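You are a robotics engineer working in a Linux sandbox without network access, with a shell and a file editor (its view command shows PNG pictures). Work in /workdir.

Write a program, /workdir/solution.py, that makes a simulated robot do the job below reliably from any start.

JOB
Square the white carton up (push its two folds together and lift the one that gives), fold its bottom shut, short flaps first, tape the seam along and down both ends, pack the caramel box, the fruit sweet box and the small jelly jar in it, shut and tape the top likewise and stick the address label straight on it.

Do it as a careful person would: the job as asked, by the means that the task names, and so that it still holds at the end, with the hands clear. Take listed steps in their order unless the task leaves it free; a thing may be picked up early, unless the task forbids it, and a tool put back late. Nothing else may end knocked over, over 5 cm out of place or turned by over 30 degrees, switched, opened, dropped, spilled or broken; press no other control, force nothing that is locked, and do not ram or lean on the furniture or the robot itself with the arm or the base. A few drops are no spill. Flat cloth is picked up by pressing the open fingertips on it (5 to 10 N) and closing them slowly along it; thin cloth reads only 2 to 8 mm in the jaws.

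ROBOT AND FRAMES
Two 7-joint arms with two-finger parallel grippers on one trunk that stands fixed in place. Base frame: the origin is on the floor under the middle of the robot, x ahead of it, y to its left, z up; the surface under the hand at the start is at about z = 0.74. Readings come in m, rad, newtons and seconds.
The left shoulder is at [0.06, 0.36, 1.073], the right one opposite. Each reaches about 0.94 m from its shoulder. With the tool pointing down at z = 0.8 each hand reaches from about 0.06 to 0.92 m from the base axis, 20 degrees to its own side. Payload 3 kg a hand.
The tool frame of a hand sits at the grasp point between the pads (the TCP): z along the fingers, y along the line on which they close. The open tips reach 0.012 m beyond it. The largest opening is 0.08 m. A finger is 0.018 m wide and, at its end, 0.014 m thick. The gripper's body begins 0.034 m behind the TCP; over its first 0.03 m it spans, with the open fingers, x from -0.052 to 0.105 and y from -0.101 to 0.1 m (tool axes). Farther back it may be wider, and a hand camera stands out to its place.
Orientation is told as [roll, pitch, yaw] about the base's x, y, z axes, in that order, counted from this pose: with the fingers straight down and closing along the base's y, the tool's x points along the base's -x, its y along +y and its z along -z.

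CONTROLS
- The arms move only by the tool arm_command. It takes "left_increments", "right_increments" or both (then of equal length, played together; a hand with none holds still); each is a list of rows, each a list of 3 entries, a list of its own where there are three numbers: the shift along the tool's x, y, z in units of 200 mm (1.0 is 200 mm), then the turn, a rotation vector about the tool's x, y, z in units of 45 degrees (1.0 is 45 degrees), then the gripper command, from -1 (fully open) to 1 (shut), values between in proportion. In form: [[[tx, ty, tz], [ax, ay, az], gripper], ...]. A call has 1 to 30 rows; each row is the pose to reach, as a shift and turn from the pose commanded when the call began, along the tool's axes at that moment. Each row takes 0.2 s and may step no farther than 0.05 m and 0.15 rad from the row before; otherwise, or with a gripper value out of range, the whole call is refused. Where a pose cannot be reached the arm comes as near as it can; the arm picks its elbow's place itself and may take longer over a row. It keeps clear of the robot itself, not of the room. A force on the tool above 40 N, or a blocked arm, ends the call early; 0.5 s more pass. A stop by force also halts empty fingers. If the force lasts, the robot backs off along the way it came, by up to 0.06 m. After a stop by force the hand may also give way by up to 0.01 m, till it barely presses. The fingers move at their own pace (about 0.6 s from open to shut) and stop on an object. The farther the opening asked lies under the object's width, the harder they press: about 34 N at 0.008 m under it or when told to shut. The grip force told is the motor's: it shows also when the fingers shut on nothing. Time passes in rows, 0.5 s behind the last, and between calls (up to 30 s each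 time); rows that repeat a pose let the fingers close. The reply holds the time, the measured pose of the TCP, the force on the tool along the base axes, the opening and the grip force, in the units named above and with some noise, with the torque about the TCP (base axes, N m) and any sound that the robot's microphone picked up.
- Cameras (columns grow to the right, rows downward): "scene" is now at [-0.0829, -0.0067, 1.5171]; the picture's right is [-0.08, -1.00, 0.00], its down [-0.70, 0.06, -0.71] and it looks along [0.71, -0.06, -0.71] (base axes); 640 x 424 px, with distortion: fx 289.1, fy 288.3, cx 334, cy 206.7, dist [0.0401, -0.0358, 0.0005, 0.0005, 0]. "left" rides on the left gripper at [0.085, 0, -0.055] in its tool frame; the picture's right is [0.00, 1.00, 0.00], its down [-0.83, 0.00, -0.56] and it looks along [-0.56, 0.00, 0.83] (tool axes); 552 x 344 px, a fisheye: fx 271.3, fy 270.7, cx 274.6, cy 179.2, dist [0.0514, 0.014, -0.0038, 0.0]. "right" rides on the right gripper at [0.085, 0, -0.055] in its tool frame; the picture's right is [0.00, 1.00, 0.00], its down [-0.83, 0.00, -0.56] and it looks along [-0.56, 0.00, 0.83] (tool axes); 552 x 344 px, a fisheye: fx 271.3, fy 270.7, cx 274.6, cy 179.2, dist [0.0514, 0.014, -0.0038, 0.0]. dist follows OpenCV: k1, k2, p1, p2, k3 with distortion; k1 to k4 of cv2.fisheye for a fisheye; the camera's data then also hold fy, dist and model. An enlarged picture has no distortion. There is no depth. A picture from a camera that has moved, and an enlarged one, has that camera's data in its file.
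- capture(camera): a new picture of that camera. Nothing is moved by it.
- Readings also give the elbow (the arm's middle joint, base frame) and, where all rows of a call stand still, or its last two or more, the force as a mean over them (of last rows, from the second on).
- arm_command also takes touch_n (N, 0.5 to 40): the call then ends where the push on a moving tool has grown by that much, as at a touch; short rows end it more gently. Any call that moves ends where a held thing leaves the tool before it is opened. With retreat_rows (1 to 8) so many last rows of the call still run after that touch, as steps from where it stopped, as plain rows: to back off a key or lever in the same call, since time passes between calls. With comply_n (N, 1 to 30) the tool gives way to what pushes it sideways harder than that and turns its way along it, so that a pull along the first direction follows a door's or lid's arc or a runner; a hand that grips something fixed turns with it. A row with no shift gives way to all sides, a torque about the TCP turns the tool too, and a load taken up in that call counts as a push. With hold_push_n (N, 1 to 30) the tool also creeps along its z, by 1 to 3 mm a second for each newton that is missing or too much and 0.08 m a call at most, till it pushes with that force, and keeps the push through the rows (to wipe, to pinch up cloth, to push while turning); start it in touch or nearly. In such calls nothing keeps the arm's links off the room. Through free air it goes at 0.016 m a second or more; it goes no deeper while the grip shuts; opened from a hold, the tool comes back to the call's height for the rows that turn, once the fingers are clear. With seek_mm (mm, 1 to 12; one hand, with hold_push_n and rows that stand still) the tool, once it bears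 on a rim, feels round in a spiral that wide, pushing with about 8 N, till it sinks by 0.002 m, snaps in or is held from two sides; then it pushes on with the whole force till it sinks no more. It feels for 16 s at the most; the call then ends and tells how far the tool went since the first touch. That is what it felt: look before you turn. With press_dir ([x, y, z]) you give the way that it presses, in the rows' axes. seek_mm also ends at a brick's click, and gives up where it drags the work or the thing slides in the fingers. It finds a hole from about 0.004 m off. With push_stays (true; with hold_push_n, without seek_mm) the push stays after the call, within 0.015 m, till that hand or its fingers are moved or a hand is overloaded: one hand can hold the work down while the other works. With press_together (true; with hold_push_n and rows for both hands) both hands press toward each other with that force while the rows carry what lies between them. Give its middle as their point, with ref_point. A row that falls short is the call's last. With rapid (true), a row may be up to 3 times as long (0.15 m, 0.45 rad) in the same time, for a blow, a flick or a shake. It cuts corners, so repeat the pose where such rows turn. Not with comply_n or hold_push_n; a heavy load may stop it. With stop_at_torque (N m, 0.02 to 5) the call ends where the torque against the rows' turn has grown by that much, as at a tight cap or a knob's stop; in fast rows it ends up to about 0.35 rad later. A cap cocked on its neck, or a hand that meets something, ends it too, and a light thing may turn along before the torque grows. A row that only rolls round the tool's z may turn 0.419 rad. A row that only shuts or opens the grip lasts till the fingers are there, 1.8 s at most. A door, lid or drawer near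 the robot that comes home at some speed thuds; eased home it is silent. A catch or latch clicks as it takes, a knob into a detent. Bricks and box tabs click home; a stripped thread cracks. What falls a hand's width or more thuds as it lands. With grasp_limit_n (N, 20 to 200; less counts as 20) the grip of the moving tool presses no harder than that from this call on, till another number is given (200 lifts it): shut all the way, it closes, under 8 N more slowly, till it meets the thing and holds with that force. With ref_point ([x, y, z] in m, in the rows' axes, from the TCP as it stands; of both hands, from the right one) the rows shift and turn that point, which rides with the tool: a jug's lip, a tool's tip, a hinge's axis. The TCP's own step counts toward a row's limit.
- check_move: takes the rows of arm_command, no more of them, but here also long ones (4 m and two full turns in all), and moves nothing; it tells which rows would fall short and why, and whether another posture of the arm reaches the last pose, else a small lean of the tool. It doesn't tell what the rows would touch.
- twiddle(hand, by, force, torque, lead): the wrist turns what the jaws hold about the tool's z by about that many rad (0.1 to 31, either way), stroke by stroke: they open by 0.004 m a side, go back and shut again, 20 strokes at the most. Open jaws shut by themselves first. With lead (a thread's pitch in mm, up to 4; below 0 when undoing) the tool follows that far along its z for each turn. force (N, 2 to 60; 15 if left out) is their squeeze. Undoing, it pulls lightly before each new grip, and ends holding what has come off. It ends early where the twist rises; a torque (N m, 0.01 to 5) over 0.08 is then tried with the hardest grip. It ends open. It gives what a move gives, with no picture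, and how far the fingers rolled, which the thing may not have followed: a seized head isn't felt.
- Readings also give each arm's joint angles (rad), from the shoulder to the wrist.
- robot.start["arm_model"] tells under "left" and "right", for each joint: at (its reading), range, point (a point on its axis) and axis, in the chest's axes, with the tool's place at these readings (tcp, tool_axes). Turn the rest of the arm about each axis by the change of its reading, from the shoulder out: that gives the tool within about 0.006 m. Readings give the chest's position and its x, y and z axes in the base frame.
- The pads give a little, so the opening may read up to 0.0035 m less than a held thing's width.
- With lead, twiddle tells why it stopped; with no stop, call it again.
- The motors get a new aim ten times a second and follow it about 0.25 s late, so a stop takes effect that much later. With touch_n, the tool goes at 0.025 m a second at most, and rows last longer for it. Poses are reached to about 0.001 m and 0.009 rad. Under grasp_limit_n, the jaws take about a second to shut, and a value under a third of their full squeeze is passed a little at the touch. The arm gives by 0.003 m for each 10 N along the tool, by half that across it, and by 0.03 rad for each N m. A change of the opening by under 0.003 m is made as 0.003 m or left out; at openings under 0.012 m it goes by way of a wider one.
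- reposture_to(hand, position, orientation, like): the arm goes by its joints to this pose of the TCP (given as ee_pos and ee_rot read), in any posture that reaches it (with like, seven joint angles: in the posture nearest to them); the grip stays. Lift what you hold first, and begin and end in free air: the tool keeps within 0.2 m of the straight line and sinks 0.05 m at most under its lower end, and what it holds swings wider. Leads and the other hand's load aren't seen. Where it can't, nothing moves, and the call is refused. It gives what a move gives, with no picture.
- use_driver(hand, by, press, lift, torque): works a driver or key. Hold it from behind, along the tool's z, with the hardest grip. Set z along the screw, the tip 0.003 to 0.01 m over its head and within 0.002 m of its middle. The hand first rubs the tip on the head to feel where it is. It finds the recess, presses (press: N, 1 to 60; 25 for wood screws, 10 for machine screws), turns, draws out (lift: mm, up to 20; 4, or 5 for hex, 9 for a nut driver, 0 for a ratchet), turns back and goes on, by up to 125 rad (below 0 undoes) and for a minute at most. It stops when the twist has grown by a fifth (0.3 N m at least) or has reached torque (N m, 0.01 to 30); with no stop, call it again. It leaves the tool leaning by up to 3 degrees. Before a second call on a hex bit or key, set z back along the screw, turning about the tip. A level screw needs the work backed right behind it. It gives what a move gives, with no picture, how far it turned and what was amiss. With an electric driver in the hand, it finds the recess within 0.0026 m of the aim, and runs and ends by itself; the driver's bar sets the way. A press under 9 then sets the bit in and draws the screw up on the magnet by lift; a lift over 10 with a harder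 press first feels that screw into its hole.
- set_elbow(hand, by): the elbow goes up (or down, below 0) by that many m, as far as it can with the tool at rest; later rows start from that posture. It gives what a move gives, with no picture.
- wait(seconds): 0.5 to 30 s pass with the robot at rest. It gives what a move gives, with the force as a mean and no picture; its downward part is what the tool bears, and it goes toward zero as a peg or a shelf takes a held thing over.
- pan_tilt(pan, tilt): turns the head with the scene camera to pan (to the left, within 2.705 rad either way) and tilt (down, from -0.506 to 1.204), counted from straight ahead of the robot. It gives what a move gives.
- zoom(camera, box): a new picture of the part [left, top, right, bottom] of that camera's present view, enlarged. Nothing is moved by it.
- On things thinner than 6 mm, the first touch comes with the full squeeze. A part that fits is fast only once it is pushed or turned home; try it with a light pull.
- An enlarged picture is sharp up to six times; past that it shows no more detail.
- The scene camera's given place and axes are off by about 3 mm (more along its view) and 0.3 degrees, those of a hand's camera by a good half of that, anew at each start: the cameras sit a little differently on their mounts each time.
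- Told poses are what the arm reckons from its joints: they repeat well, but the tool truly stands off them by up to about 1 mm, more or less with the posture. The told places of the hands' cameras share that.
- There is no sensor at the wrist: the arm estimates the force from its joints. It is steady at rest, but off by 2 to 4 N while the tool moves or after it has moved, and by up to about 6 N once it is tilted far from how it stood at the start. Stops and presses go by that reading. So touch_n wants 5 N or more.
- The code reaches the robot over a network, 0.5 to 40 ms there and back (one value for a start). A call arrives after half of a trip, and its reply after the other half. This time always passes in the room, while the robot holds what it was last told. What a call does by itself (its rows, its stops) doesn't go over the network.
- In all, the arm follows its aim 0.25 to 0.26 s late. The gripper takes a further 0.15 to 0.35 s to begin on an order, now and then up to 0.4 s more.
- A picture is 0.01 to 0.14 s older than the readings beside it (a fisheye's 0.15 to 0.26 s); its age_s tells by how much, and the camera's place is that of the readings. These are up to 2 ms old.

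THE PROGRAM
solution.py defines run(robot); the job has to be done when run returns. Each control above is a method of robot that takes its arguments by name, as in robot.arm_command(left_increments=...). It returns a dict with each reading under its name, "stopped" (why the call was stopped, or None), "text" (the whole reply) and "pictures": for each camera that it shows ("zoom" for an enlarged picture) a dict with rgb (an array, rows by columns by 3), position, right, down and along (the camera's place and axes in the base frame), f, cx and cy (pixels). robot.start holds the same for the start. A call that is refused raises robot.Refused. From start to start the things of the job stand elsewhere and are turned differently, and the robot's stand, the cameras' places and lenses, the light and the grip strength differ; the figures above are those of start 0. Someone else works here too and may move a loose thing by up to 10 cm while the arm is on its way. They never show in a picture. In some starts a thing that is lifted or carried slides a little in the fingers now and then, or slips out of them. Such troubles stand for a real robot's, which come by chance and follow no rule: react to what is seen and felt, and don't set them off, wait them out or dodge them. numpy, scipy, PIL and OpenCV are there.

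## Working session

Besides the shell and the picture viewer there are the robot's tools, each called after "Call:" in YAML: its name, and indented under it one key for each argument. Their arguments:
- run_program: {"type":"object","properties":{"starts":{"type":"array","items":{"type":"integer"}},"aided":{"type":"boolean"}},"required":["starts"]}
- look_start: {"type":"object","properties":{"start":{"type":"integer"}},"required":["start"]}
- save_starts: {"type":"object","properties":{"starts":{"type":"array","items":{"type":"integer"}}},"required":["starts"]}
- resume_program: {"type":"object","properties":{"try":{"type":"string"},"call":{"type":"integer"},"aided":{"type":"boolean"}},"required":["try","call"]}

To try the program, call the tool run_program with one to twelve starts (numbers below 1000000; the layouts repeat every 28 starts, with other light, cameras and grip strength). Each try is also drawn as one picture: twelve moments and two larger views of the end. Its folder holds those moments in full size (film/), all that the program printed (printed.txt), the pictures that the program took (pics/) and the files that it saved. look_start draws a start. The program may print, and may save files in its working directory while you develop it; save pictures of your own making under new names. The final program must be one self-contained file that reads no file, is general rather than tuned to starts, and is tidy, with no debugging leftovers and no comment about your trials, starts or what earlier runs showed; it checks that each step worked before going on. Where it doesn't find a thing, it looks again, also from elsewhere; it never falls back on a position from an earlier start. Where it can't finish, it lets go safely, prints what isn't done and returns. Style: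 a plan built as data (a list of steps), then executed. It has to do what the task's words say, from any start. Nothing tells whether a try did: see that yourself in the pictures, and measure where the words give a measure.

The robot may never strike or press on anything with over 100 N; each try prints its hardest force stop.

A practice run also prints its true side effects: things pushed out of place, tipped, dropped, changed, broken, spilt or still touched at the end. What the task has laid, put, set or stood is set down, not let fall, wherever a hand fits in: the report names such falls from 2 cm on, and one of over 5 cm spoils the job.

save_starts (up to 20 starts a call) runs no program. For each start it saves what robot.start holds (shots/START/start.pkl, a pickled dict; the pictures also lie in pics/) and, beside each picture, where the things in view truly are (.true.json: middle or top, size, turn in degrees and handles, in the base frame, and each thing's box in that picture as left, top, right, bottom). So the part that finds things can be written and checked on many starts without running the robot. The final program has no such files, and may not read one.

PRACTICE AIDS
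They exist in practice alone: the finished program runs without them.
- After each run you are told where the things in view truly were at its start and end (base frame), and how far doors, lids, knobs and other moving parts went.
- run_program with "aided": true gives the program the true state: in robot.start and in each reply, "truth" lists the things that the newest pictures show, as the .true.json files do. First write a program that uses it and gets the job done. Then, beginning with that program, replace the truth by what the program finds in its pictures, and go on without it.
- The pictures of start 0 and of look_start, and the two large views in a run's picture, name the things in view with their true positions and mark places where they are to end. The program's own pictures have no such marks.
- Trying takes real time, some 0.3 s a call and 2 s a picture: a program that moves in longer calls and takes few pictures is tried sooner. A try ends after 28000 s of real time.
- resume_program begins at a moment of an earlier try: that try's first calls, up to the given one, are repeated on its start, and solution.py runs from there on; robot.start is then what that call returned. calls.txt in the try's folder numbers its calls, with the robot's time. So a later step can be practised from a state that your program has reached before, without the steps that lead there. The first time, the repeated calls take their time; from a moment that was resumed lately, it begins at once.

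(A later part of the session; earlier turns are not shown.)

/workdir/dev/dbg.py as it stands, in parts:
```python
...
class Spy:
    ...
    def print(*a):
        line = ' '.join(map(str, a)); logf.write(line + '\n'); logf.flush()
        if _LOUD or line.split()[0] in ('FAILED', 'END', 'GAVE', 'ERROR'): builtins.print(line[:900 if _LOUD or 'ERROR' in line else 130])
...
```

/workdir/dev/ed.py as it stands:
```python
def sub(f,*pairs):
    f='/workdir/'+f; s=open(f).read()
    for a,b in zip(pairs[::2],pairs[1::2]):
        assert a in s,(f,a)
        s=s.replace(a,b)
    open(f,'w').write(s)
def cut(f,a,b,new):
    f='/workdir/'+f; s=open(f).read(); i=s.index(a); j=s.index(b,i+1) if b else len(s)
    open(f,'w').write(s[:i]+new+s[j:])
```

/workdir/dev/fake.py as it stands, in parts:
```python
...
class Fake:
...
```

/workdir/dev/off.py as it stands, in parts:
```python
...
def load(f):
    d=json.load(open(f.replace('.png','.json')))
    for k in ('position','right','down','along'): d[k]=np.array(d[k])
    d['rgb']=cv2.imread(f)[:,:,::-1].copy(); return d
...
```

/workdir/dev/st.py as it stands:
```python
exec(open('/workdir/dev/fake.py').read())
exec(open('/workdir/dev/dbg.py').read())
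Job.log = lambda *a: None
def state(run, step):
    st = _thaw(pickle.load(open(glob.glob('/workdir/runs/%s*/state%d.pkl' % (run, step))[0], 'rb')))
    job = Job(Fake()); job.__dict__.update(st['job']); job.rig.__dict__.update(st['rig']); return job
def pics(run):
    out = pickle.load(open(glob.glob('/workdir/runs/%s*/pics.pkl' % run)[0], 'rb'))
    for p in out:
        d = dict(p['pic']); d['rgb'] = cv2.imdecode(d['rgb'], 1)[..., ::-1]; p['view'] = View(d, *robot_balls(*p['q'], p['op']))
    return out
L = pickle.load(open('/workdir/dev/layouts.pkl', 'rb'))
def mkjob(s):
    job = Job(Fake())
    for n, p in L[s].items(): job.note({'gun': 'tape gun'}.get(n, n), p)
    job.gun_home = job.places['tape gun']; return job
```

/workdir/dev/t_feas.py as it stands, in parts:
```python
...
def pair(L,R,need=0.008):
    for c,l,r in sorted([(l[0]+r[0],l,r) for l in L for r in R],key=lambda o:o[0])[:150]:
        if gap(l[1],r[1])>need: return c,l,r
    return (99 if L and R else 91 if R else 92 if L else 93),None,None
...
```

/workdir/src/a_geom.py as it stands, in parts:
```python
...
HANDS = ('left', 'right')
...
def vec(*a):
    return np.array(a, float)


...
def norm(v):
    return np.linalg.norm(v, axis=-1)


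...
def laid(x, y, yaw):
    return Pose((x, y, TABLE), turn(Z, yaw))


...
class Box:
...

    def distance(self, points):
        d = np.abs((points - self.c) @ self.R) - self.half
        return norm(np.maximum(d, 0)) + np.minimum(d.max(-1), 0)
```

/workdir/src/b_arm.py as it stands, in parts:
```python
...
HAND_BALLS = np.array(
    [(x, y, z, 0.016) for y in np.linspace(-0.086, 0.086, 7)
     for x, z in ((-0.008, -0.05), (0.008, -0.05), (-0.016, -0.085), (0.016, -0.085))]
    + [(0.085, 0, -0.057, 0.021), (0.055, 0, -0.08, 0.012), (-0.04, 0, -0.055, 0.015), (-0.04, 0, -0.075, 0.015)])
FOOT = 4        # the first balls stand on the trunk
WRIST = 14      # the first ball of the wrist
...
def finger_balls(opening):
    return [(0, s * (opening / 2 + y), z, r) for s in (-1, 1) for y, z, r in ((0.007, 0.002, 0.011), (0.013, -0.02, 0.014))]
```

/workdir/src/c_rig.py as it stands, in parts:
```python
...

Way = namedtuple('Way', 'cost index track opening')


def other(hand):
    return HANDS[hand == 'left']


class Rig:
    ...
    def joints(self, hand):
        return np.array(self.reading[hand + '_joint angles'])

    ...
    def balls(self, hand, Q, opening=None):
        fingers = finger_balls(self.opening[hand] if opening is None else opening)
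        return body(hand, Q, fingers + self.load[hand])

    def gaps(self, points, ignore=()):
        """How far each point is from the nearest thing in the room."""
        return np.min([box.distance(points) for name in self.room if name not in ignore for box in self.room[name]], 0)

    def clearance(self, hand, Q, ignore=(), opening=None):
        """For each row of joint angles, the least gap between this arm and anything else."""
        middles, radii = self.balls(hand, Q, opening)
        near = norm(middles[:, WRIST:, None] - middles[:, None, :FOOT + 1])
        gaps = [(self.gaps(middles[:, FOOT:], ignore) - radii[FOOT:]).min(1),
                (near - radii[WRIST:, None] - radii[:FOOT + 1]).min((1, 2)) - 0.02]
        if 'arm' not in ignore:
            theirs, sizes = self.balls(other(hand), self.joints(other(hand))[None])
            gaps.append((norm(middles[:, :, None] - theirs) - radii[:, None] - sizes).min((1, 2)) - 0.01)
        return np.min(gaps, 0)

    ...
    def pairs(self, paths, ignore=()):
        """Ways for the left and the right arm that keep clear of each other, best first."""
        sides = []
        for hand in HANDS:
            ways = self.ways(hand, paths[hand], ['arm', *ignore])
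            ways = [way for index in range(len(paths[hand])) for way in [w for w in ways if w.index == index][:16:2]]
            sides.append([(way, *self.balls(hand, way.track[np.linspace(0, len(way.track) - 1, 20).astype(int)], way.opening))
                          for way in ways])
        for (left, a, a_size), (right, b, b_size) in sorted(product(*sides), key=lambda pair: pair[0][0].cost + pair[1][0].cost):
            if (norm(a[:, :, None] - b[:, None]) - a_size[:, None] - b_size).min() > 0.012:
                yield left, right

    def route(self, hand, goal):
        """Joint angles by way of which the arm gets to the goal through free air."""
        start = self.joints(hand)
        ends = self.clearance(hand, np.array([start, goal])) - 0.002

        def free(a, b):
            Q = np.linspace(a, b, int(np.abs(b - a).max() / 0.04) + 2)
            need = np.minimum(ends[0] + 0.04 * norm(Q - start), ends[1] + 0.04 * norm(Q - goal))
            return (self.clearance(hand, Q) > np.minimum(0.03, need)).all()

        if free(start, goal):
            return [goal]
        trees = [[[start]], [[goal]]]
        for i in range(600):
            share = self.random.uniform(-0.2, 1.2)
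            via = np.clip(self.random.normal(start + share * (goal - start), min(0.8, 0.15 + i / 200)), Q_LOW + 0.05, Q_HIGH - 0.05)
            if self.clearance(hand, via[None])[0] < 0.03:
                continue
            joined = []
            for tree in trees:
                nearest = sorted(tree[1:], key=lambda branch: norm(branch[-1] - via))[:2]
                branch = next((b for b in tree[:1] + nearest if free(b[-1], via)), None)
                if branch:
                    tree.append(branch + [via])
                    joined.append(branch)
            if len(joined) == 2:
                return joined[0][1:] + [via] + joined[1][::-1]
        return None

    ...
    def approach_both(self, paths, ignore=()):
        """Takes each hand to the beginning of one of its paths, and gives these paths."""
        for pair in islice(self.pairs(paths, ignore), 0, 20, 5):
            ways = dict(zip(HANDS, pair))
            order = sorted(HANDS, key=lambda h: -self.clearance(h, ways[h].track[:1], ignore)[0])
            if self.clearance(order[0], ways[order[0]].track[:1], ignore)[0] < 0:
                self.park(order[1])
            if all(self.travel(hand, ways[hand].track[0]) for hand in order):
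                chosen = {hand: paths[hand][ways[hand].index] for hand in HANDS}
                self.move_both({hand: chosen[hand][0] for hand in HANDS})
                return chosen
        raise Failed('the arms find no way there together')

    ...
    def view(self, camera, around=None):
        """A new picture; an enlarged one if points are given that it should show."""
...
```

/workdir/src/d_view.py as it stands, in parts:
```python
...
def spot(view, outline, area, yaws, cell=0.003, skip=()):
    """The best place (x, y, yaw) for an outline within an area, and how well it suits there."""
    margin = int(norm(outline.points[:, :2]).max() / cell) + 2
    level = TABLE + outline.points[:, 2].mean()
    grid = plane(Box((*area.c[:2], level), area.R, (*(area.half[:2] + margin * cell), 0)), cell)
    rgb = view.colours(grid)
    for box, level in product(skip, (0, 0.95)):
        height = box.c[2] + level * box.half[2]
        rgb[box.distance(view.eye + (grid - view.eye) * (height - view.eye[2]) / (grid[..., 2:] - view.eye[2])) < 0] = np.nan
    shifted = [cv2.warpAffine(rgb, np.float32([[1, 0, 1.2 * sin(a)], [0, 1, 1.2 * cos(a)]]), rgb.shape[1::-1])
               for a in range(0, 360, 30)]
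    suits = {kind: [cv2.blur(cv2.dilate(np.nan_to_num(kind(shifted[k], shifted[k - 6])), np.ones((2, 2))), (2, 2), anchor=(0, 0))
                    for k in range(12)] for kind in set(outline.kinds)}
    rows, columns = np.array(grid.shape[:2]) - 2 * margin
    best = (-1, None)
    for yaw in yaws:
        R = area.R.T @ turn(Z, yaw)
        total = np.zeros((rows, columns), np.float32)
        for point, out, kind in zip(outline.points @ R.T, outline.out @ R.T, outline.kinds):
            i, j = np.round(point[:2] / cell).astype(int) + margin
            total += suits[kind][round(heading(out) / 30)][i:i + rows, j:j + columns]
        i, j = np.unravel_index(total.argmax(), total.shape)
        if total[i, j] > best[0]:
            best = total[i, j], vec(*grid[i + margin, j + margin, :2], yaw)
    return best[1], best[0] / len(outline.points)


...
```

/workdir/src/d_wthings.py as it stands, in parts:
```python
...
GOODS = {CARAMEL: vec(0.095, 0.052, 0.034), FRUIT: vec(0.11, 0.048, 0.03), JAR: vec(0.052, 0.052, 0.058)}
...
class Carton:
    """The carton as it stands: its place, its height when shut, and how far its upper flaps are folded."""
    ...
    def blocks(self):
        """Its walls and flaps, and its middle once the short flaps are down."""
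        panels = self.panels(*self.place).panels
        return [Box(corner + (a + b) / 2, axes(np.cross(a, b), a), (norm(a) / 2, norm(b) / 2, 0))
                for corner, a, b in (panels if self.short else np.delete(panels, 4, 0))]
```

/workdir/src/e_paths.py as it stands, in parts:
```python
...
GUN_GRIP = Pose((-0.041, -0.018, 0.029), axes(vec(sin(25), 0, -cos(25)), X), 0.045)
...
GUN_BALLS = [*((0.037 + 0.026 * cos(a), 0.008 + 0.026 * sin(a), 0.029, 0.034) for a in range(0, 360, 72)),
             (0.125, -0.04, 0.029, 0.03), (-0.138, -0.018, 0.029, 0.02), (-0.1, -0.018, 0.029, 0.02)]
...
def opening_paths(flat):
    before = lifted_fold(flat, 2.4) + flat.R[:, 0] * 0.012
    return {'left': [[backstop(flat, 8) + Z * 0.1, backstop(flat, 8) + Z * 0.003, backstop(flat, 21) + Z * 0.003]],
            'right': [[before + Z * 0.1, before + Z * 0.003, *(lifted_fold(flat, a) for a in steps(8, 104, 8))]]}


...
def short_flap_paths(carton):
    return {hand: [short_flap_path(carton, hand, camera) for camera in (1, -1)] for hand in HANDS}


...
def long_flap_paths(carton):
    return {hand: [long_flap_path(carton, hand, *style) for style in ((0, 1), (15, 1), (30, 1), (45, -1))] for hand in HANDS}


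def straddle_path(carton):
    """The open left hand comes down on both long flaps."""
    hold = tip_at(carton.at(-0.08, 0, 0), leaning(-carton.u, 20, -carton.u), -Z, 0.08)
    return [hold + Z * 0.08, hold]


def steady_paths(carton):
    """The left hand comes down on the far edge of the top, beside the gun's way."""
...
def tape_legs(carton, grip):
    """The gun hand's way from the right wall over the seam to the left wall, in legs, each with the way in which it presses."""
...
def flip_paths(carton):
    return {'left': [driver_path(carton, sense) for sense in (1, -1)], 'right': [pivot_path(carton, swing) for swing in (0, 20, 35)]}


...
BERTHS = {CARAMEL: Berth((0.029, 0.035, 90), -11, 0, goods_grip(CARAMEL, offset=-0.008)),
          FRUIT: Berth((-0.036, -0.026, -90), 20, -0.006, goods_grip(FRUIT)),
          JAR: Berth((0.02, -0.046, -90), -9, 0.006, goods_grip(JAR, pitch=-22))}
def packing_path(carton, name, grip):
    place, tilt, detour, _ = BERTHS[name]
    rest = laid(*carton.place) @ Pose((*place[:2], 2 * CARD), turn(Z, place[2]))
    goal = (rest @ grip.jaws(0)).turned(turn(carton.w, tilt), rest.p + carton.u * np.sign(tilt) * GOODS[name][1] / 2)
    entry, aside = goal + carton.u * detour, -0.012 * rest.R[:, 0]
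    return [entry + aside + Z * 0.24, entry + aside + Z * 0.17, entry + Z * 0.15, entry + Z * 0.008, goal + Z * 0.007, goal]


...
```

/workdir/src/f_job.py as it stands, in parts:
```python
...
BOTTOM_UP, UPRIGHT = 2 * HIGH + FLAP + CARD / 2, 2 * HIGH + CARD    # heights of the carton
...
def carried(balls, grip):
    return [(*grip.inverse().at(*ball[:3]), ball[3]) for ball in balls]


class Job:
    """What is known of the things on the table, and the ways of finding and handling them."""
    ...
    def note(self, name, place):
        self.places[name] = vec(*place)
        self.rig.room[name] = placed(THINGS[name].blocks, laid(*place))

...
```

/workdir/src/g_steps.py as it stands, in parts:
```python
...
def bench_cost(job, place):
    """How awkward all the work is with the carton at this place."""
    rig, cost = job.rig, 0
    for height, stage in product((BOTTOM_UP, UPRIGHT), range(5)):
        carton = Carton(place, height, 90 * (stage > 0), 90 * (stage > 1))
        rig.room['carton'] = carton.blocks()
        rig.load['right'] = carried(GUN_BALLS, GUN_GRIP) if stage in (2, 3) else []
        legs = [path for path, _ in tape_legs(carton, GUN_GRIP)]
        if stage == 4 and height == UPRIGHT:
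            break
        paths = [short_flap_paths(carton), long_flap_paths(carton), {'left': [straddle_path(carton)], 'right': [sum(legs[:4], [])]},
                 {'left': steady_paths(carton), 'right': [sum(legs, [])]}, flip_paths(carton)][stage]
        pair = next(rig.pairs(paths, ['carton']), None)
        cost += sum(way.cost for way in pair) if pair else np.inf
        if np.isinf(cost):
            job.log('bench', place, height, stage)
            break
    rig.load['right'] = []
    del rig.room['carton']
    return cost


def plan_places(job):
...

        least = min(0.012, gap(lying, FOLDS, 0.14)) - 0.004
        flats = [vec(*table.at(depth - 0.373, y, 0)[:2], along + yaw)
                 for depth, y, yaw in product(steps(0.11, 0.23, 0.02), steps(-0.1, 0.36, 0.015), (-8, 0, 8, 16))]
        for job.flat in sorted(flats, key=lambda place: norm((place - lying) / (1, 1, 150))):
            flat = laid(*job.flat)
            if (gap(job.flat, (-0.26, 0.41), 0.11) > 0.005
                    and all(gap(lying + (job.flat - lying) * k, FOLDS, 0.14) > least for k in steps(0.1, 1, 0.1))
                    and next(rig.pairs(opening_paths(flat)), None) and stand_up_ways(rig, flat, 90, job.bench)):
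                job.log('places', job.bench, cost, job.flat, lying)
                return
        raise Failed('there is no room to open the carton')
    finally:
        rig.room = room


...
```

View /workdir/start0/pics/000_scene.png

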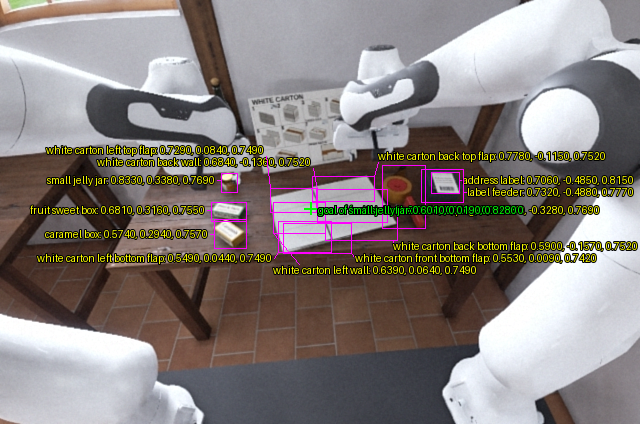

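```bash
cd /workdir && export OMP_NUM_THREADS=1 && cat dev/offl.py && python3 - <<'E'
exec(open('dev/ed.py').read())
cut('src/a_geom.py','''
    def distance(self, points):''',None,'''

def distance(boxes, points):
    """How far each point is from the nearest of the boxes."""
    R = np.float32([box.R for box in boxes]).transpose(2, 0, 1)
    middle, half = np.float32([(box.c @ box.R, box.half) for box in boxes]).transpose(1, 2, 0)[..., None]
    d = np.abs(R @ np.float32(points).reshape(-1, 3).T - middle) - half
    return (np.sqrt((np.maximum(d, 0) ** 2).sum(0)) + np.minimum(d.max(0), 0)).min(0).reshape(points.shape[:-1])


def apart(a, a_radii, b, b_radii):
    """The least gap between two sets of balls, for each row of their middles."""
    squares = np.einsum('nki,nki->nk', a, a)[:, :, None] + np.einsum('nki,nki->nk', b, b)[:, None] - 2 * a @ b.transpose(0, 2, 1)
    return (np.sqrt(np.abs(squares)) - (a_radii[:, None] + b_radii)).min((1, 2))


''')
sub('src/c_rig.py','''return np.min([box.distance(points) for name in self.room if name not in ignore for box in self.room[name]], 0)''',
'''return distance([box for name in self.room if name not in ignore for box in self.room[name]], points)''',
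'''        near = norm(middles[:, WRIST:, None] - middles[:, None, :FOOT + 1])
''','',
'''(near - radii[WRIST:, None] - radii[:FOOT + 1]).min((1, 2)) - 0.02]''','''apart(middles[:, WRIST:], radii[WRIST:], middles[:, :FOOT + 1], radii[:FOOT + 1]) - 0.02]''',
'''            theirs, sizes = self.balls(other(hand), self.joints(other(hand))[None])
            gaps.append((norm(middles[:, :, None] - theirs) - radii[:, None] - sizes).min((1, 2)) - 0.01)
''','''            gaps.append(apart(middles, radii, *self.balls(other(hand), self.joints(other(hand))[None])) - 0.01)
''',
'''(norm(a[:, :, None] - b[:, None]) - a_size[:, None] - b_size).min() > 0.012''','''apart(a, a_size, b, b_size).min() > 0.012''')
sub('src/d_view.py','box.distance(view.eye','distance([box], view.eye')
E
cat > /tmp/t1.py <<'E'
exec(open('/workdir/dev/st.py').read())
import cProfile,pstats
job=mkjob(0)
for n in (*GOODS,'flat carton'): del job.rig.room[n]
pr=cProfile.Profile(); pr.enable(); print(bench_cost(job,vec(0.6,0.05,-58))); pr.disable()
pstats.Stats(pr).sort_stats('tottime').print_stats(12)
E
python3 /tmp/t1.py | cut -c1-150
```

```text
import json, glob, pickle, os, sys, time
exec(''.join(open(f).read() for f in sorted(glob.glob('/workdir/src/*.py'))))
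np.set_printoptions(suppress=True, linewidth=200)
from PIL import Image
def loadpic(f):
    d = json.load(open(f[:-4] + '.json')); d['rgb'] = np.array(Image.open(f).convert('RGB')); return d
def robot_balls(ql, qr, op=(0.08, 0.08)):
    B = [body(h, np.array(q)[None], finger_balls(o)) for h, q, o in zip(HANDS, (ql, qr), op)]
    return np.vstack([b[0][0] for b in B]), np.hstack([b[1] for b in B])
def startview(s, cam='scene'):
    d = pickle.load(open(f'/workdir/shots/{s}/start.pkl', 'rb'))
    return View(d['pictures'][cam], *robot_balls(d['left_joint angles'], d['right_joint angles']))
def T0(s):
    T = {}
    for c in ['scene', 'left', 'right']:
        for t in json.load(open(f'/workdir/shots/{s}/pics/000_{c}.true.json'))['things']: T.setdefault(t['name'], t)
    return T
def u8(a): return np.ascontiguousarray(np.nan_to_num(a).clip(0, 255).astype(np.uint8))
def sheet(ims, cols, name='view/m.png', labels=None):
    H = max(i.shape[0] for i in ims); W = max(i.shape[1] for i in ims)
    out = np.zeros((-(-len(ims) // cols) * H, cols * W, 3), np.uint8)
    for k, im in enumerate(ims):
        im = u8(im if im.ndim == 3 else np.dstack([im] * 3))
        if labels is not None: cv2.putText(im, str(labels[k]), (3, 12), 0, 0.42, (255, 255, 0), 1)
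        out[k // cols * H:k // cols * H + im.shape[0], k % cols * W:k % cols * W + im.shape[1]] = im
    Image.fromarray(out).save('/workdir/' + name)
6.066625597553036
         4222708 function calls in 5.492 seconds

   Ordered by: internal time
   List reduced from 202 to 12 due to restriction <12>

   ncalls  tottime  percall  cumtime  percall filename:lineno(function)
    11538    1.264    0.000    2.026    0.000 <string>:165(chain)
     1549    0.524    0.000    2.509    0.002 <string>:196(solve)
     5426    0.492    0.000    0.589    0.000 <string>:123(distance)
   130972    0.245    0.000    0.245    0.000 {method 'reduce' of 'numpy.ufunc' objects}
     5781    0.184    0.000    1.448    0.000 <string>:242(body)
     2793    0.141    0.000    0.203    0.000 <string>:131(apart)
    11367    0.126    0.000    0.126    0.000 {built-in method numpy._core._multiarray_umath.c_einsum}
```

```bash
cd /workdir && export OMP_NUM_THREADS=1 && python3 - <<'E'
exec(open('dev/ed.py').read())
cut('src/c_rig.py','''        for (left, a, a_size), (right, b, b_size) in sorted''','''    def route(''','''        found = [Pair(left.cost + right.cost + 30 * max(0, 0.045 - gap), left, right)
                 for (left, *a), (right, *b) in product(*sides) for gap in [apart(*a, *b).min()] if gap > 0.012]
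        return sorted(found, key=lambda pair: pair.cost)

''')
sub('src/c_rig.py',"""Way = namedtuple('Way', 'cost index track opening')
""","""Way = namedtuple('Way', 'cost index track opening')
Pair = namedtuple('Pair', 'cost left right')
""","""        for pair in islice(self.pairs(paths, ignore), 0, 20, 5):
            ways = dict(zip(HANDS, pair))
""","""        for pair in self.pairs(paths, ignore)[:20:5]:
            ways = pair._asdict()
""")
sub('src/g_steps.py',"""        pair = next(rig.pairs(paths, ['carton']), None)
        cost += sum(way.cost for way in pair) if pair else np.inf
""","""        cost += min((pair.cost for pair in rig.pairs(paths, ['carton'])), default=np.inf)
""","next(rig.pairs(opening_paths(flat)), None)","rig.pairs(opening_paths(flat))")
E
cat > /tmp/t2.py <<'E'
exec(open('/workdir/dev/st.py').read())
job=Job(Fake()); rig=job.rig
def stages(place):
    out=[]
    job.note('table',(place[0]-0.115+0.373,0,0)); rig.room['table']=rig.room['table'][:3]
    for height, stage in product((BOTTOM_UP, UPRIGHT), (3,0,1,2,4)):
        carton = Carton(place, height, 90 * (stage > 0), 90 * (stage > 1))
        rig.room['carton'] = carton.blocks()
        rig.load['right'] = carried(GUN_BALLS, GUN_GRIP) if stage in (2, 3) else []
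        legs = [path for path, _ in tape_legs(carton, GUN_GRIP)]
        if stage == 4 and height == UPRIGHT: break
        paths = [short_flap_paths(carton), long_flap_paths(carton), {'left': [straddle_path(carton)], 'right': [sum(legs[:4], [])]},
                 {'left': [p[-1:] for p in steady_paths(carton)], 'right': [sum(legs, [])]}, flip_paths(carton)][stage]
        P=rig.pairs(paths,['carton'])
        out.append('%s%d:%s'%('bu'[height<0.15],stage,'%.1f'%P[0].cost+('[%d %.0f]'%(P[0].left.index,45-(P[0].cost-P[0].left.cost-P[0].right.cost)/0.03) if stage==3 else '') if P else '--'))
        if not P and stage==3: return out
    rig.load['right']=[]
    carton=Carton(place,UPRIGHT); rig.room['carton'] = carton.blocks()
    for n in GOODS:
        W=rig.ways('left',[packing_path(carton,n,BERTHS[n].grip)],['carton','table','arm']); out.append('%.1f'%W[0].cost if W else '--')
    return out
P=list(product((0.54,0.61,0.68),(-0.1,-0.03,0.04,0.11),(-48,-58,-68)))
for p in P[int(sys.argv[1])::2]: print(p,*stages(vec(*p)),flush=True)
E
(python3 /tmp/t2.py 0 > /tmp/o0 & python3 /tmp/t2.py 1 > /tmp/o1; wait); cat /tmp/o0 /tmp/o1 | sort
```

```text
(0.54, -0.03, -48) b3:1.9[2 26] b0:0.4 b1:0.6 b2:0.6 b4:1.9 u3:1.9[2 26] u0:0.5 u1:0.7 u2:0.6 -- 0.3 0.4
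(0.54, -0.03, -58) b3:1.5[2 26] b0:0.4 b1:0.8 b2:0.6 b4:1.1 u3:1.5[2 26] u0:0.4 u1:0.8 u2:0.7 0.8 0.4 0.4
(0.54, -0.03, -68) b3:1.6[2 26] b0:0.3 b1:0.7 b2:0.7 b4:1.0 u3:1.9[2 26] u0:0.4 u1:0.8 u2:0.9 0.6 0.5 0.4
(0.54, -0.1, -48) b3:2.1[2 26] b0:0.4 b1:0.9 b2:0.5 b4:-- u3:2.4[2 26] u0:0.4 u1:0.8 u2:0.6 -- 0.3 0.4
(0.54, -0.1, -58) b3:1.9[2 26] b0:0.4 b1:1.0 b2:0.6 b4:1.4 u3:1.6[2 26] u0:0.4 u1:0.9 u2:0.6 -- 0.4 0.4
(0.54, -0.1, -68) b3:1.6[2 26] b0:0.3 b1:1.3 b2:0.6 b4:1.1 u3:1.7[2 26] u0:0.4 u1:0.9 u2:0.7 0.7 0.5 0.4
(0.54, 0.04, -48) b3:1.5[2 26] b0:0.5 b1:0.6 b2:0.6 b4:1.5 u3:1.5[2 26] u0:0.7 u1:0.6 u2:0.7 0.9 0.4 0.4
(0.54, 0.04, -58) b3:1.5[2 26] b0:0.4 b1:0.6 b2:0.7 b4:1.1 u3:1.5[2 26] u0:0.4 u1:0.8 u2:0.7 0.6 0.4 0.4
(0.54, 0.04, -68) b3:1.9[3 15] b0:0.3 b1:0.7 b2:0.8 b4:1.0 u3:2.0[2 26] u0:0.4 u1:0.8 u2:1.3 0.6 0.5 0.4
(0.54, 0.11, -48) b3:1.8[3 15] b0:0.7 b1:0.6 b2:0.6 b4:1.5 u3:1.6[5 22] u0:0.9 u1:0.6 u2:0.7 0.6 0.4 0.4
(0.54, 0.11, -58) b3:--
(0.54, 0.11, -68) b3:--
(0.61, -0.03, -48) b3:1.9[2 26] b0:0.5 b1:0.6 b2:0.5 b4:1.6 u3:2.3[2 26] u0:0.5 u1:0.6 u2:0.6 -- 0.4 0.4
(0.61, -0.03, -58) b3:2.0[3 15] b0:0.4 b1:1.1 b2:0.6 b4:1.0 u3:1.6[2 26] u0:0.4 u1:0.6 u2:0.6 0.7 0.5 0.4
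(0.61, -0.03, -68) b3:1.9[3 15] b0:0.3 b1:1.2 b2:0.6 b4:1.0 u3:2.0[3 15] u0:0.3 u1:1.3 u2:0.7 0.6 0.5 0.4
(0.61, -0.1, -48) b3:2.2[2 26] b0:0.5 b1:0.6 b2:0.5 b4:-- u3:2.5[2 26] u0:0.5 u1:0.7 u2:0.6 -- 0.5 0.4
(0.61, -0.1, -58) b3:1.8[2 26] b0:0.4 b1:1.4 b2:0.5 b4:1.1 u3:2.0[2 26] u0:0.4 u1:1.2 u2:0.6 -- 0.5 0.4
(0.61, -0.1, -68) b3:1.9[3 15] b0:0.3 b1:-- b2:0.6 b4:1.0 u3:1.9[3 15] u0:0.4 u1:-- u2:0.6 0.7 0.5 0.4
(0.61, 0.04, -48) b3:1.8[2 26] b0:0.5 b1:0.6 b2:0.5 b4:1.1 u3:2.2[2 26] u0:0.5 u1:0.6 u2:0.6 0.7 0.4 0.4
(0.61, 0.04, -58) b3:1.6[2 26] b0:0.4 b1:0.6 b2:0.6 b4:1.0 u3:1.5[2 26] u0:0.4 u1:0.7 u2:0.7 0.6 0.5 0.4
(0.61, 0.04, -68) b3:1.9[3 14] b0:0.3 b1:1.2 b2:0.7 b4:1.0 u3:2.1[3 15] u0:0.3 u1:1.3 u2:0.8 0.5 0.5 0.4
(0.61, 0.11, -48) b3:1.5[2 26] b0:0.7 b1:0.6 b2:0.5 b4:1.1 u3:2.0[2 26] u0:0.5 u1:0.6 u2:0.6 0.6 0.4 0.4
(0.61, 0.11, -58) b3:1.6[2 24] b0:0.4 b1:0.6 b2:0.7 b4:1.0 u3:1.5[2 26] u0:0.4 u1:0.7 u2:0.7 0.6 0.5 0.4
(0.61, 0.11, -68) b3:2.0[3 12] b0:0.3 b1:0.8 b2:0.7 b4:0.9 u3:2.3[3 15] u0:0.4 u1:0.8 u2:1.2 0.5 0.5 0.4
(0.68, -0.03, -48) b3:2.2[2 26] b0:0.9 b1:-- b2:0.5 b4:1.3 u3:--
(0.68, -0.03, -58) b3:1.9[3 15] b0:0.5 b1:-- b2:0.5 b4:1.1 u3:2.5[3 15] u0:0.5 u1:-- u2:0.6 0.8 0.5 0.4
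(0.68, -0.03, -68) b3:--
(0.68, -0.1, -48) b3:2.2[2 26] b0:1.0 b1:-- b2:0.5 b4:1.9 u3:--
(0.68, -0.1, -58) b3:2.3[3 15] b0:0.5 b1:-- b2:0.5 b4:1.1 u3:2.7[3 15] u0:0.5 u1:-- u2:0.5 -- -- 0.4
(0.68, -0.1, -68) b3:--
(0.68, 0.04, -48) b3:1.9[2 26] b0:0.9 b1:1.1 b2:0.5 b4:1.2 u3:2.5[2 26] u0:0.8 u1:1.1 u2:0.5 0.8 0.5 0.4
(0.68, 0.04, -58) b3:1.8[3 15] b0:0.7 b1:-- b2:0.5 b4:1.0 u3:2.2[3 15] u0:0.5 u1:1.9 u2:0.6 0.6 0.5 0.4
(0.68, 0.04, -68) b3:--
(0.68, 0.11, -48) b3:1.7[2 26] b0:-- b1:1.1 b2:0.5 b4:1.1 u3:2.3[2 26] u0:-- u1:0.9 u2:0.5 0.6 0.5 0.4
(0.68, 0.11, -58) b3:1.9[3 12] b0:0.7 b1:1.3 b2:0.5 b4:1.0 u3:1.9[3 15] u0:0.7 u1:1.2 u2:0.7 0.6 0.5 0.4
(0.68, 0.11, -68) b3:--
```

```bash
cd /workdir && grep -n -A22 "== 10 " runs/054_start1/log.txt | head -24 | cut -c1-200; echo; grep -A22 "== 10 " runs/055_start1/log.txt | head -30 | cut -c1-200; grep -E "places|^==" runs/054_start1/log.txt | cut -c1-120 | head -16
```

```text
58:== 10 tape the bottom #183 t=410 real 821
59-#185 sight [0.57 0.175] [-65.6 -2.6 -0. 0.6 -4.6 -7. ] 0.90 ERR -4,-0/0.3 bb=43 fb=42 lb=101 rb=101 th=88.2 c=[0.574 0.175 0.879] yaw=-65.9 tilt=0.0
60-#193 confirm [0.569 0.183] [-65.9 -7.8 0. -0.3 -5. -6.5] 0.68 ERR -5,8/-0.0 bb=43 fb=42 lb=101 rb=101 th=88.2 c=[0.574 0.175 0.879] yaw=-65.8 tilt=0.0
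61-#195 held rol [163. 0. -55.] w=22.0 off [1. 0. 0.] F [ 1. 0. 14.] [ 1. 0. -4.] bb=86 fb=86 lb=101 rb=101 th=88.2 c=[0.573 0.175 0.879] yaw=-65.9 tilt=0.0
62-#196 leg 0 rol [139. -1. -56.] w=22.0 off [2. 0. 1.] F [ 0. -0. 17.] [ 4. 0. -3.] lb=101 rb=101 th=88.2 c=[0.573 0.175 0.879] yaw=-65.8 tilt=0.0
63-#197 sunk -0.0025 rol [139. -1. -57.] w=22.0 off [ 2. -1. 1.] F [ 0. -0. 17.] [ 7. 0. -3.] lb=101 rb=101 th=88.2 c=[0.573 0.175 0.879] yaw=-65.8 tilt=0.0
64-#198 leg 1 rol [137. 1. -8.] w=22.0 off [ 2. -0. 0.] F [-1. -0. 18.] [ 6. -2. -6.] lb=101 rb=101 th=88.2 c=[0.573 0.175 0.879] yaw=-65.7 tilt=0.2
65-#199 leg 2 rol [113. -0. 15.] w=22.0 off [ 2. -1. 1.] F [-1. -0. 17.] [ 2. 0. -2.] lb=101 rb=101 th=88.3 c=[0.573 0.176 0.879] yaw=-65.7 tilt=0.0
66-#200 sunk -0.0 rol [113. -0. 13.] w=22.0 off [ 2. -1. 1.] F [-2. -0. 17.] [ 2. -0. -2.] lb=101 rb=101 th=88.3 c=[0.573 0.176 0.879] yaw=-65.7 tilt=0.0
67-#201 leg 3 rol [39. -1. 13.] w=22.0 off [ 2. -1. 1.] F [-1. -0. 17.] [ 1. -0. -1.] lb=101 rb=101 th=88.3 c=[0.573 0.176 0.879] yaw=-65.7 tilt=0.0
68-  reposture off by 0.40
69-#208 steady 3 F [ 1. -2. 20.] [ 1. -2. -0.] lb=101 rb=101 th=88.3 c=[0.572 0.176 0.879] yaw=-65.7 tilt=0.0
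70-#209 sunk -0.0002 rol [40. -1. 13.] w=22.0 off [ 2. -1. -0.] F [ 1. -1. 20.] [ 2. -1. -1.] lb=101 rb=101 th=88.3 c=[0.572 0.176 0.879] yaw=-65.7 tilt=0.0
71-#213 leg 4 rol [-98. -0. 6.] w=22.6 off [0. 1. 1.] F [-0. -2. 20.] [ 1. -0. 5.] lb=101 rb=101 th=88.3 c=[0.574 0.176 0.879] yaw=-65.8 tilt=0.0
72-#214 leg 5 rol [-98. -0. 6.] w=22.6 off [-0. 2. 1.] F [-0. -2. 20.] [ 2. -0. 5.] lb=101 rb=101 th=88.3 c=[0.574 0.176 0.879] yaw=-65.8 tilt=0.0
73-#215 sunk 0.0478 rol [-90. -1. 6.] w=22.6 off [0. 2. 1.] F [-0. -2. 20.] [ 0. -1. 4.] lb=101 rb=101 th=88.3 c=[0.574 0.176 0.879] yaw=-65.8 tilt=0.0
74-#216 leg 6 rol [-83. 2. 1.] w=23.2 off [-1. 4. 1.] F [-0. -1. 20.] [-0. 0. 6.] lb=101 rb=101 th=88.3 c=[0.574 0.176 0.879] yaw=-65.8 tilt=0.0
75-#217 sunk 0.06 rol [-76. 1. 1.] w=23.2 off [-1. 3. 1.] F [-0. -1. 19.] [ 1. -2. 7.] lb=101 rb=101 th=88.3 c=[0.574 0.176 0.879] yaw=-65.8 tilt=0.0
76-  !SLIP #218 red tape gun [ 39. -17.  17.] [ 29. -34.   9.] -74.0 77
77-#219 leg 7 rol [-71. -1. -47.] w=36.2 off [-13. 19. 4.] F [-0. -1. 19.] [ 3. 0. 20.] lb=101 rb=101 th=88.3 c=[0.572 0.175 0.879] yaw=-65.8 tilt=0.0
78-#220 leg 8 rol [-174. -1. -44.] w=36.2 off [-13. 19. 3.] F [-0. -1. 19.] [ 5. -0. 19.] lb=101 rb=101 th=88.3 c=[0.572 0.175 0.879] yaw=-65.8 tilt=0.0
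79-== 11 put the tape gun down #221 t=502 real 941
80-  !SLIP #222 red tape gun [ 29. -34.   9.] [ 27. -38.   9.] -77.0 74
--

== 10 tape the bottom #184 t=411 real 0
#186 sight [0.572 0.174] [-65.5 -2.2 -0. 0.5 -4.9 -7.3] 0.94 ERR -2,-1/0.4 bb=43 fb=42 lb=101 rb=101 th=88.2 c=[0.574 0.175 0.879] yaw=-65.9 tilt=0.0
#195 confirm [0.569 0.184] [-66. -8.6 0. -0.2 -6. -6.7] 0.67 ERR -5,9/-0.2 bb=43 fb=42 lb=101 rb=101 th=88.2 c=[0.574 0.175 0.879] yaw=-65.8 tilt=0.0
#197 held rol [162. -1. -55.] w=22.0 M=0.03 off [ 2. -0. 0.] F [-1. 0. 13.] [-1. -1. -5.] bb=86 fb=86 lb=101 rb=101 th=88.2 c=[0.573 0.175 0.879] yaw=-65.9 tilt=0.0
#198 leg 0 rol [138. 2. -56.] w=22.0 M=-0.13 off [ 1. -0. 1.] F [ 0. -1. 19.] [ 3. -1. -4.] lb=101 rb=101 th=88.2 c=[0.573 0.175 0.879] yaw=-65.9 tilt=0.0
#199 sunk -0.002 rol [137. 2. -56.] w=22.0 M=-0.37 off [ 1. -1. 1.] F [ 0. -1. 18.] [ 5. -2. -3.] lb=101 rb=101 th=88.2 c=[0.573 0.175 0.879] yaw=-65.9 tilt=0.0
#200 leg 1 rol [137. -1. -8.] w=22.0 M=-0.76 off [ 1. -1. 0.] F [-0. -1. 19.] [ 7. 1. -3.] lb=101 rb=101 th=88.2 c=[0.573 0.175 0.879] yaw=-65.9 tilt=0.1
#201 leg 2 rol [115. -1. 13.] w=22.0 M=0.03 off [ 1. -0. 1.] F [ 1. -0. 18.] [ 0. 0. -5.] lb=101 rb=101 th=88.3 c=[0.573 0.175 0.879] yaw=-66.0 tilt=0.0
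#202 sunk 0.0008 rol [114. -1. 13.] w=22.0 M=0.37 off [1. 0. 1.] F [ 0. -0. 18.] [-0. 1. -1.] lb=101 rb=101 th=88.3 c=[0.573 0.175 0.879] yaw=-66.0 tilt=0.0
#203 leg 3 rol [40. -0. 13.] w=22.0 M=0.27 off [ 1. -0. 1.] F [ 0. -0. 18.] [ 1. -1. -1.] lb=101 rb=101 th=88.3 c=[0.573 0.175 0.879] yaw=-66.0 tilt=0.0
#211 steady 3 F [-1. -1. 20.] [ 0. -1. -0.] lb=101 rb=101 th=88.3 c=[0.573 0.175 0.879] yaw=-65.9 tilt=0.0
{'stopped': None, 'text': 'right hand would fall short: row 12, 13, 14, 15, 16, 17, 18 (row 12: the arm would meet the other arm; short by 0.033 m and 0.0 rad; another posture of the arm reaches the l
#213 sunk -0.0003 rol [41. -0. 13.] w=22.0 M=0.71 off [ 1. -1. 1.] F [-1. -1. 20.] [ 1. -1. 2.] lb=101 rb=101 th=88.3 c=[0.573 0.175 0.879] yaw=-65.9 tilt=0.0
#217 leg 4 rol [-114. -1. 4.] w=22.9 M=-0.81 off [-0. 3. 1.] F [-0. -1. 20.] [ 1. -0. 2.] lb=101 rb=101 th=88.3 c=[0.574 0.175 0.879] yaw=-65.9 tilt=0.0
right joints allow a turn about the tool's z of: [1.222, -4.363] heard: rip, rip [ 0.794  1.143  0.99   0.997 -2.213  1.477  0.761] [-0.956  0.934  1.066  1.731  0.098  1.468  1.044] [0.0063] 0.527
  NOTE #218 right hand out of reach, approached as far as the arm can: row 6 (row 6: the arm would meet the other arm; short by 0.005 m and 0.0 rad) right joints allow a turn about the tool's z of: [1
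#218 leg 5 rol [-125. -1. 7.] w=22.6 M=-0.11 off [0. 2. 1.] F [-0. -1. 20.] [ 2. -0. 0.] lb=101 rb=101 th=88.3 c=[0.574 0.175 0.879] yaw=-65.9 tilt=0.0
right hand out of reach, approached as far as the arm can: row 6 (row 6: the arm would meet the other arm; short by 0.005 m and 0.0 rad) right joints allow a turn about the tool's z of: [1.396, -4.363
ERROR Traceback (most recent call last):
  File "solution.py", line 1790, in run
    try: step.action(job, *step.arguments)
         ~~~~~~~~~~~^^^^^^^^^^^^^^^^^^^^^^
  File "solution.py", line 1488, in tape_seam
== 0 look the table over #1 t=1 real 0
== 1 choose where to work #7 t=7 real 15
#7 places [ 0.5764 0.1721 -66. ] 7.8034 [ 0.5706 0.2205 -85.282 ] [ 0.6402 0.184 -77.3127] F [-0. 0. 0.] [ 1. -2. -0.]
== 2 set the goods aside #7 t=7 real 447
== 3 slide the flat carton clear #51 t=112 real 548
== 4 open the carton #70 t=141 real 580
== 5 square the carton #96 t=229 real 674
== 6 stand the carton bottom up #103 t=240 real 683
== 7 fold the short bottom flaps #121 t=278 real 714
== 8 fold the long bottom flaps #141 t=338 real 765
== 9 take the tape gun #159 t=368 real 790
== 10 tape the bottom #183 t=410 real 821
== 11 put the tape gun down #221 t=502 real 941
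== 11 put the tape gun down #224 t=508 real 991
== 11 put the tape gun down #224 t=508 real 1033
== 12 check the bottom tape #237 t=559 real 1097
```

```bash
cd /workdir && export OMP_NUM_THREADS=1 && cat > /tmp/t3.py <<'E'
exec(open('/workdir/dev/st.py').read())
job=state('054_start3',4); rig=job.rig
print(job.flat, job.places['flat carton'], job.places['tape gun'])
for pl in (job.flat, job.places['flat carton']):
    P=opening_paths(laid(*pl))
    for h in HANDS:
        B=np.vstack([HAND_BALLS,finger_balls(0)])
        pts=np.array([B[:,:3]@p.R.T+p.p for p in P[h][0]])
        print(h,len(rig.ways(h,P[h],['arm','flat carton'])),{n:round(float((distance(rig.room[n],pts)-B[:,3]).min()),3) for n in rig.room})
E
python3 /tmp/t3.py; grep -v "^  find" runs/054_start2/log.txt | tail -22 | cut -c1-190
```

```text
[  0.5332   0.2142 -89.2553] [  0.529    0.2124 -83.6983] [ 0.6872 -0.1808  8.8077]
left 80 {'table': 0.003, 'stand': 0.256, 'leaflet': 0.232, 'flat carton': 0.008, 'tape gun': 0.448, 'label': 0.578, 'jelly jar': 0.077, 'caramel box': 0.059, 'fruit sweet box': 0.127}
right 42 {'table': 0.008, 'stand': 0.263, 'leaflet': 0.299, 'flat carton': 0.008, 'tape gun': 0.022, 'label': 0.091, 'jelly jar': 0.366, 'caramel box': 0.404, 'fruit sweet box': 0.451}
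left 86 {'table': 0.003, 'stand': 0.236, 'leaflet': 0.252, 'flat carton': 0.008, 'tape gun': 0.45, 'label': 0.577, 'jelly jar': 0.088, 'caramel box': 0.056, 'fruit sweet box': 0.147}
right 0 {'table': 0.008, 'stand': 0.292, 'leaflet': 0.272, 'flat carton': 0.009, 'tape gun': -0.006, 'label': 0.086, 'jelly jar': 0.367, 'caramel box': 0.405, 'fruit sweet box': 0.453}
  !MOVED #40 caramel box [0.488 0.44  0.757] [0.488, 0.44, 0.857] 99.0 0
#46 spots fruit sweet box 12 [array([0.6688, 0.6714, 4.9756])] F [-0. 0. -1.] [ 2. -1. -2.] th=2.0 c=[0.665 0.15 0.747] yaw=-85.0 tilt=0.3
  !MOVED #54 fruit sweet box [0.598 0.529 0.755] [0.598, 0.529, 0.854] -155.0 0
== 3 slide the flat carton clear #60 t=132 real 532
== 4 open the carton #81 t=164 real 567
#93 arc 2 [-0.0083 0.0013 -0.0006] F [-1. 16. -1.] [ 2. -17. -1.] th=2.0 c=[0.638 0.266 0.747] yaw=-81.2 tilt=0.1
#94 arc 4 [-0.0096 0.0009 0.0001] F [-2. 18. -1.] [ 5. -18. -0.] th=3.9 c=[0.637 0.267 0.749] yaw=-81.2 tilt=0.0
#95 arc 7 [-0.01 0.0005 0.0011] F [-2. 18. -1.] [ 4. -19. -1.] th=7.3 c=[0.637 0.268 0.754] yaw=-81.3 tilt=0.0
#96 arc 18 [-0.0094 0.0005 0.0014] F [-2. 17. -1.] [ 2. -17. 0.] th=18.4 c=[0.637 0.271 0.77 ] yaw=-81.2 tilt=0.0
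#97 arc 45 [-0.0064 -0.0007 0.0022] F [-1. 11. -2.] [ 3. -11. 5.] th=46.0 c=[0.634 0.288 0.805] yaw=-81.2 tilt=0.1
#100 arc 84 [0.0012 0.0007 0.002 ] F [-1. 10. -2.] [ 2. -8. 8.] th=87.2 c=[0.628 0.33 0.832] yaw=-81.0 tilt=1.5
#103 bent F [ 0. 0. -0.] [-1. 0. 2.] th=116.5 c=[0.62 0.374 0.82 ] yaw=-81.2 tilt=0.1
  REFUSED arm_command row 1 steps farther than a row can; nothing moved
FAILED 4 #104 row 1 steps farther than a row can; nothing moved ['overbend', 'play', 'f']
== 3 slide the flat carton clear #104 t=215 real 654
FAILED 3 #104 the left arm finds no way there ['slide', 'reach_for', 'approach']
== 3 slide the flat carton clear #104 t=215 real 657
FAILED 3 #104 the left arm finds no way there ['slide', 'reach_for', 'approach']
== 3 slide the flat carton clear #104 t=215 real 660
FAILED 3 #104 the left arm finds no way there ['slide', 'reach_for', 'approach']
GAVE UP
END #104 real 663
```

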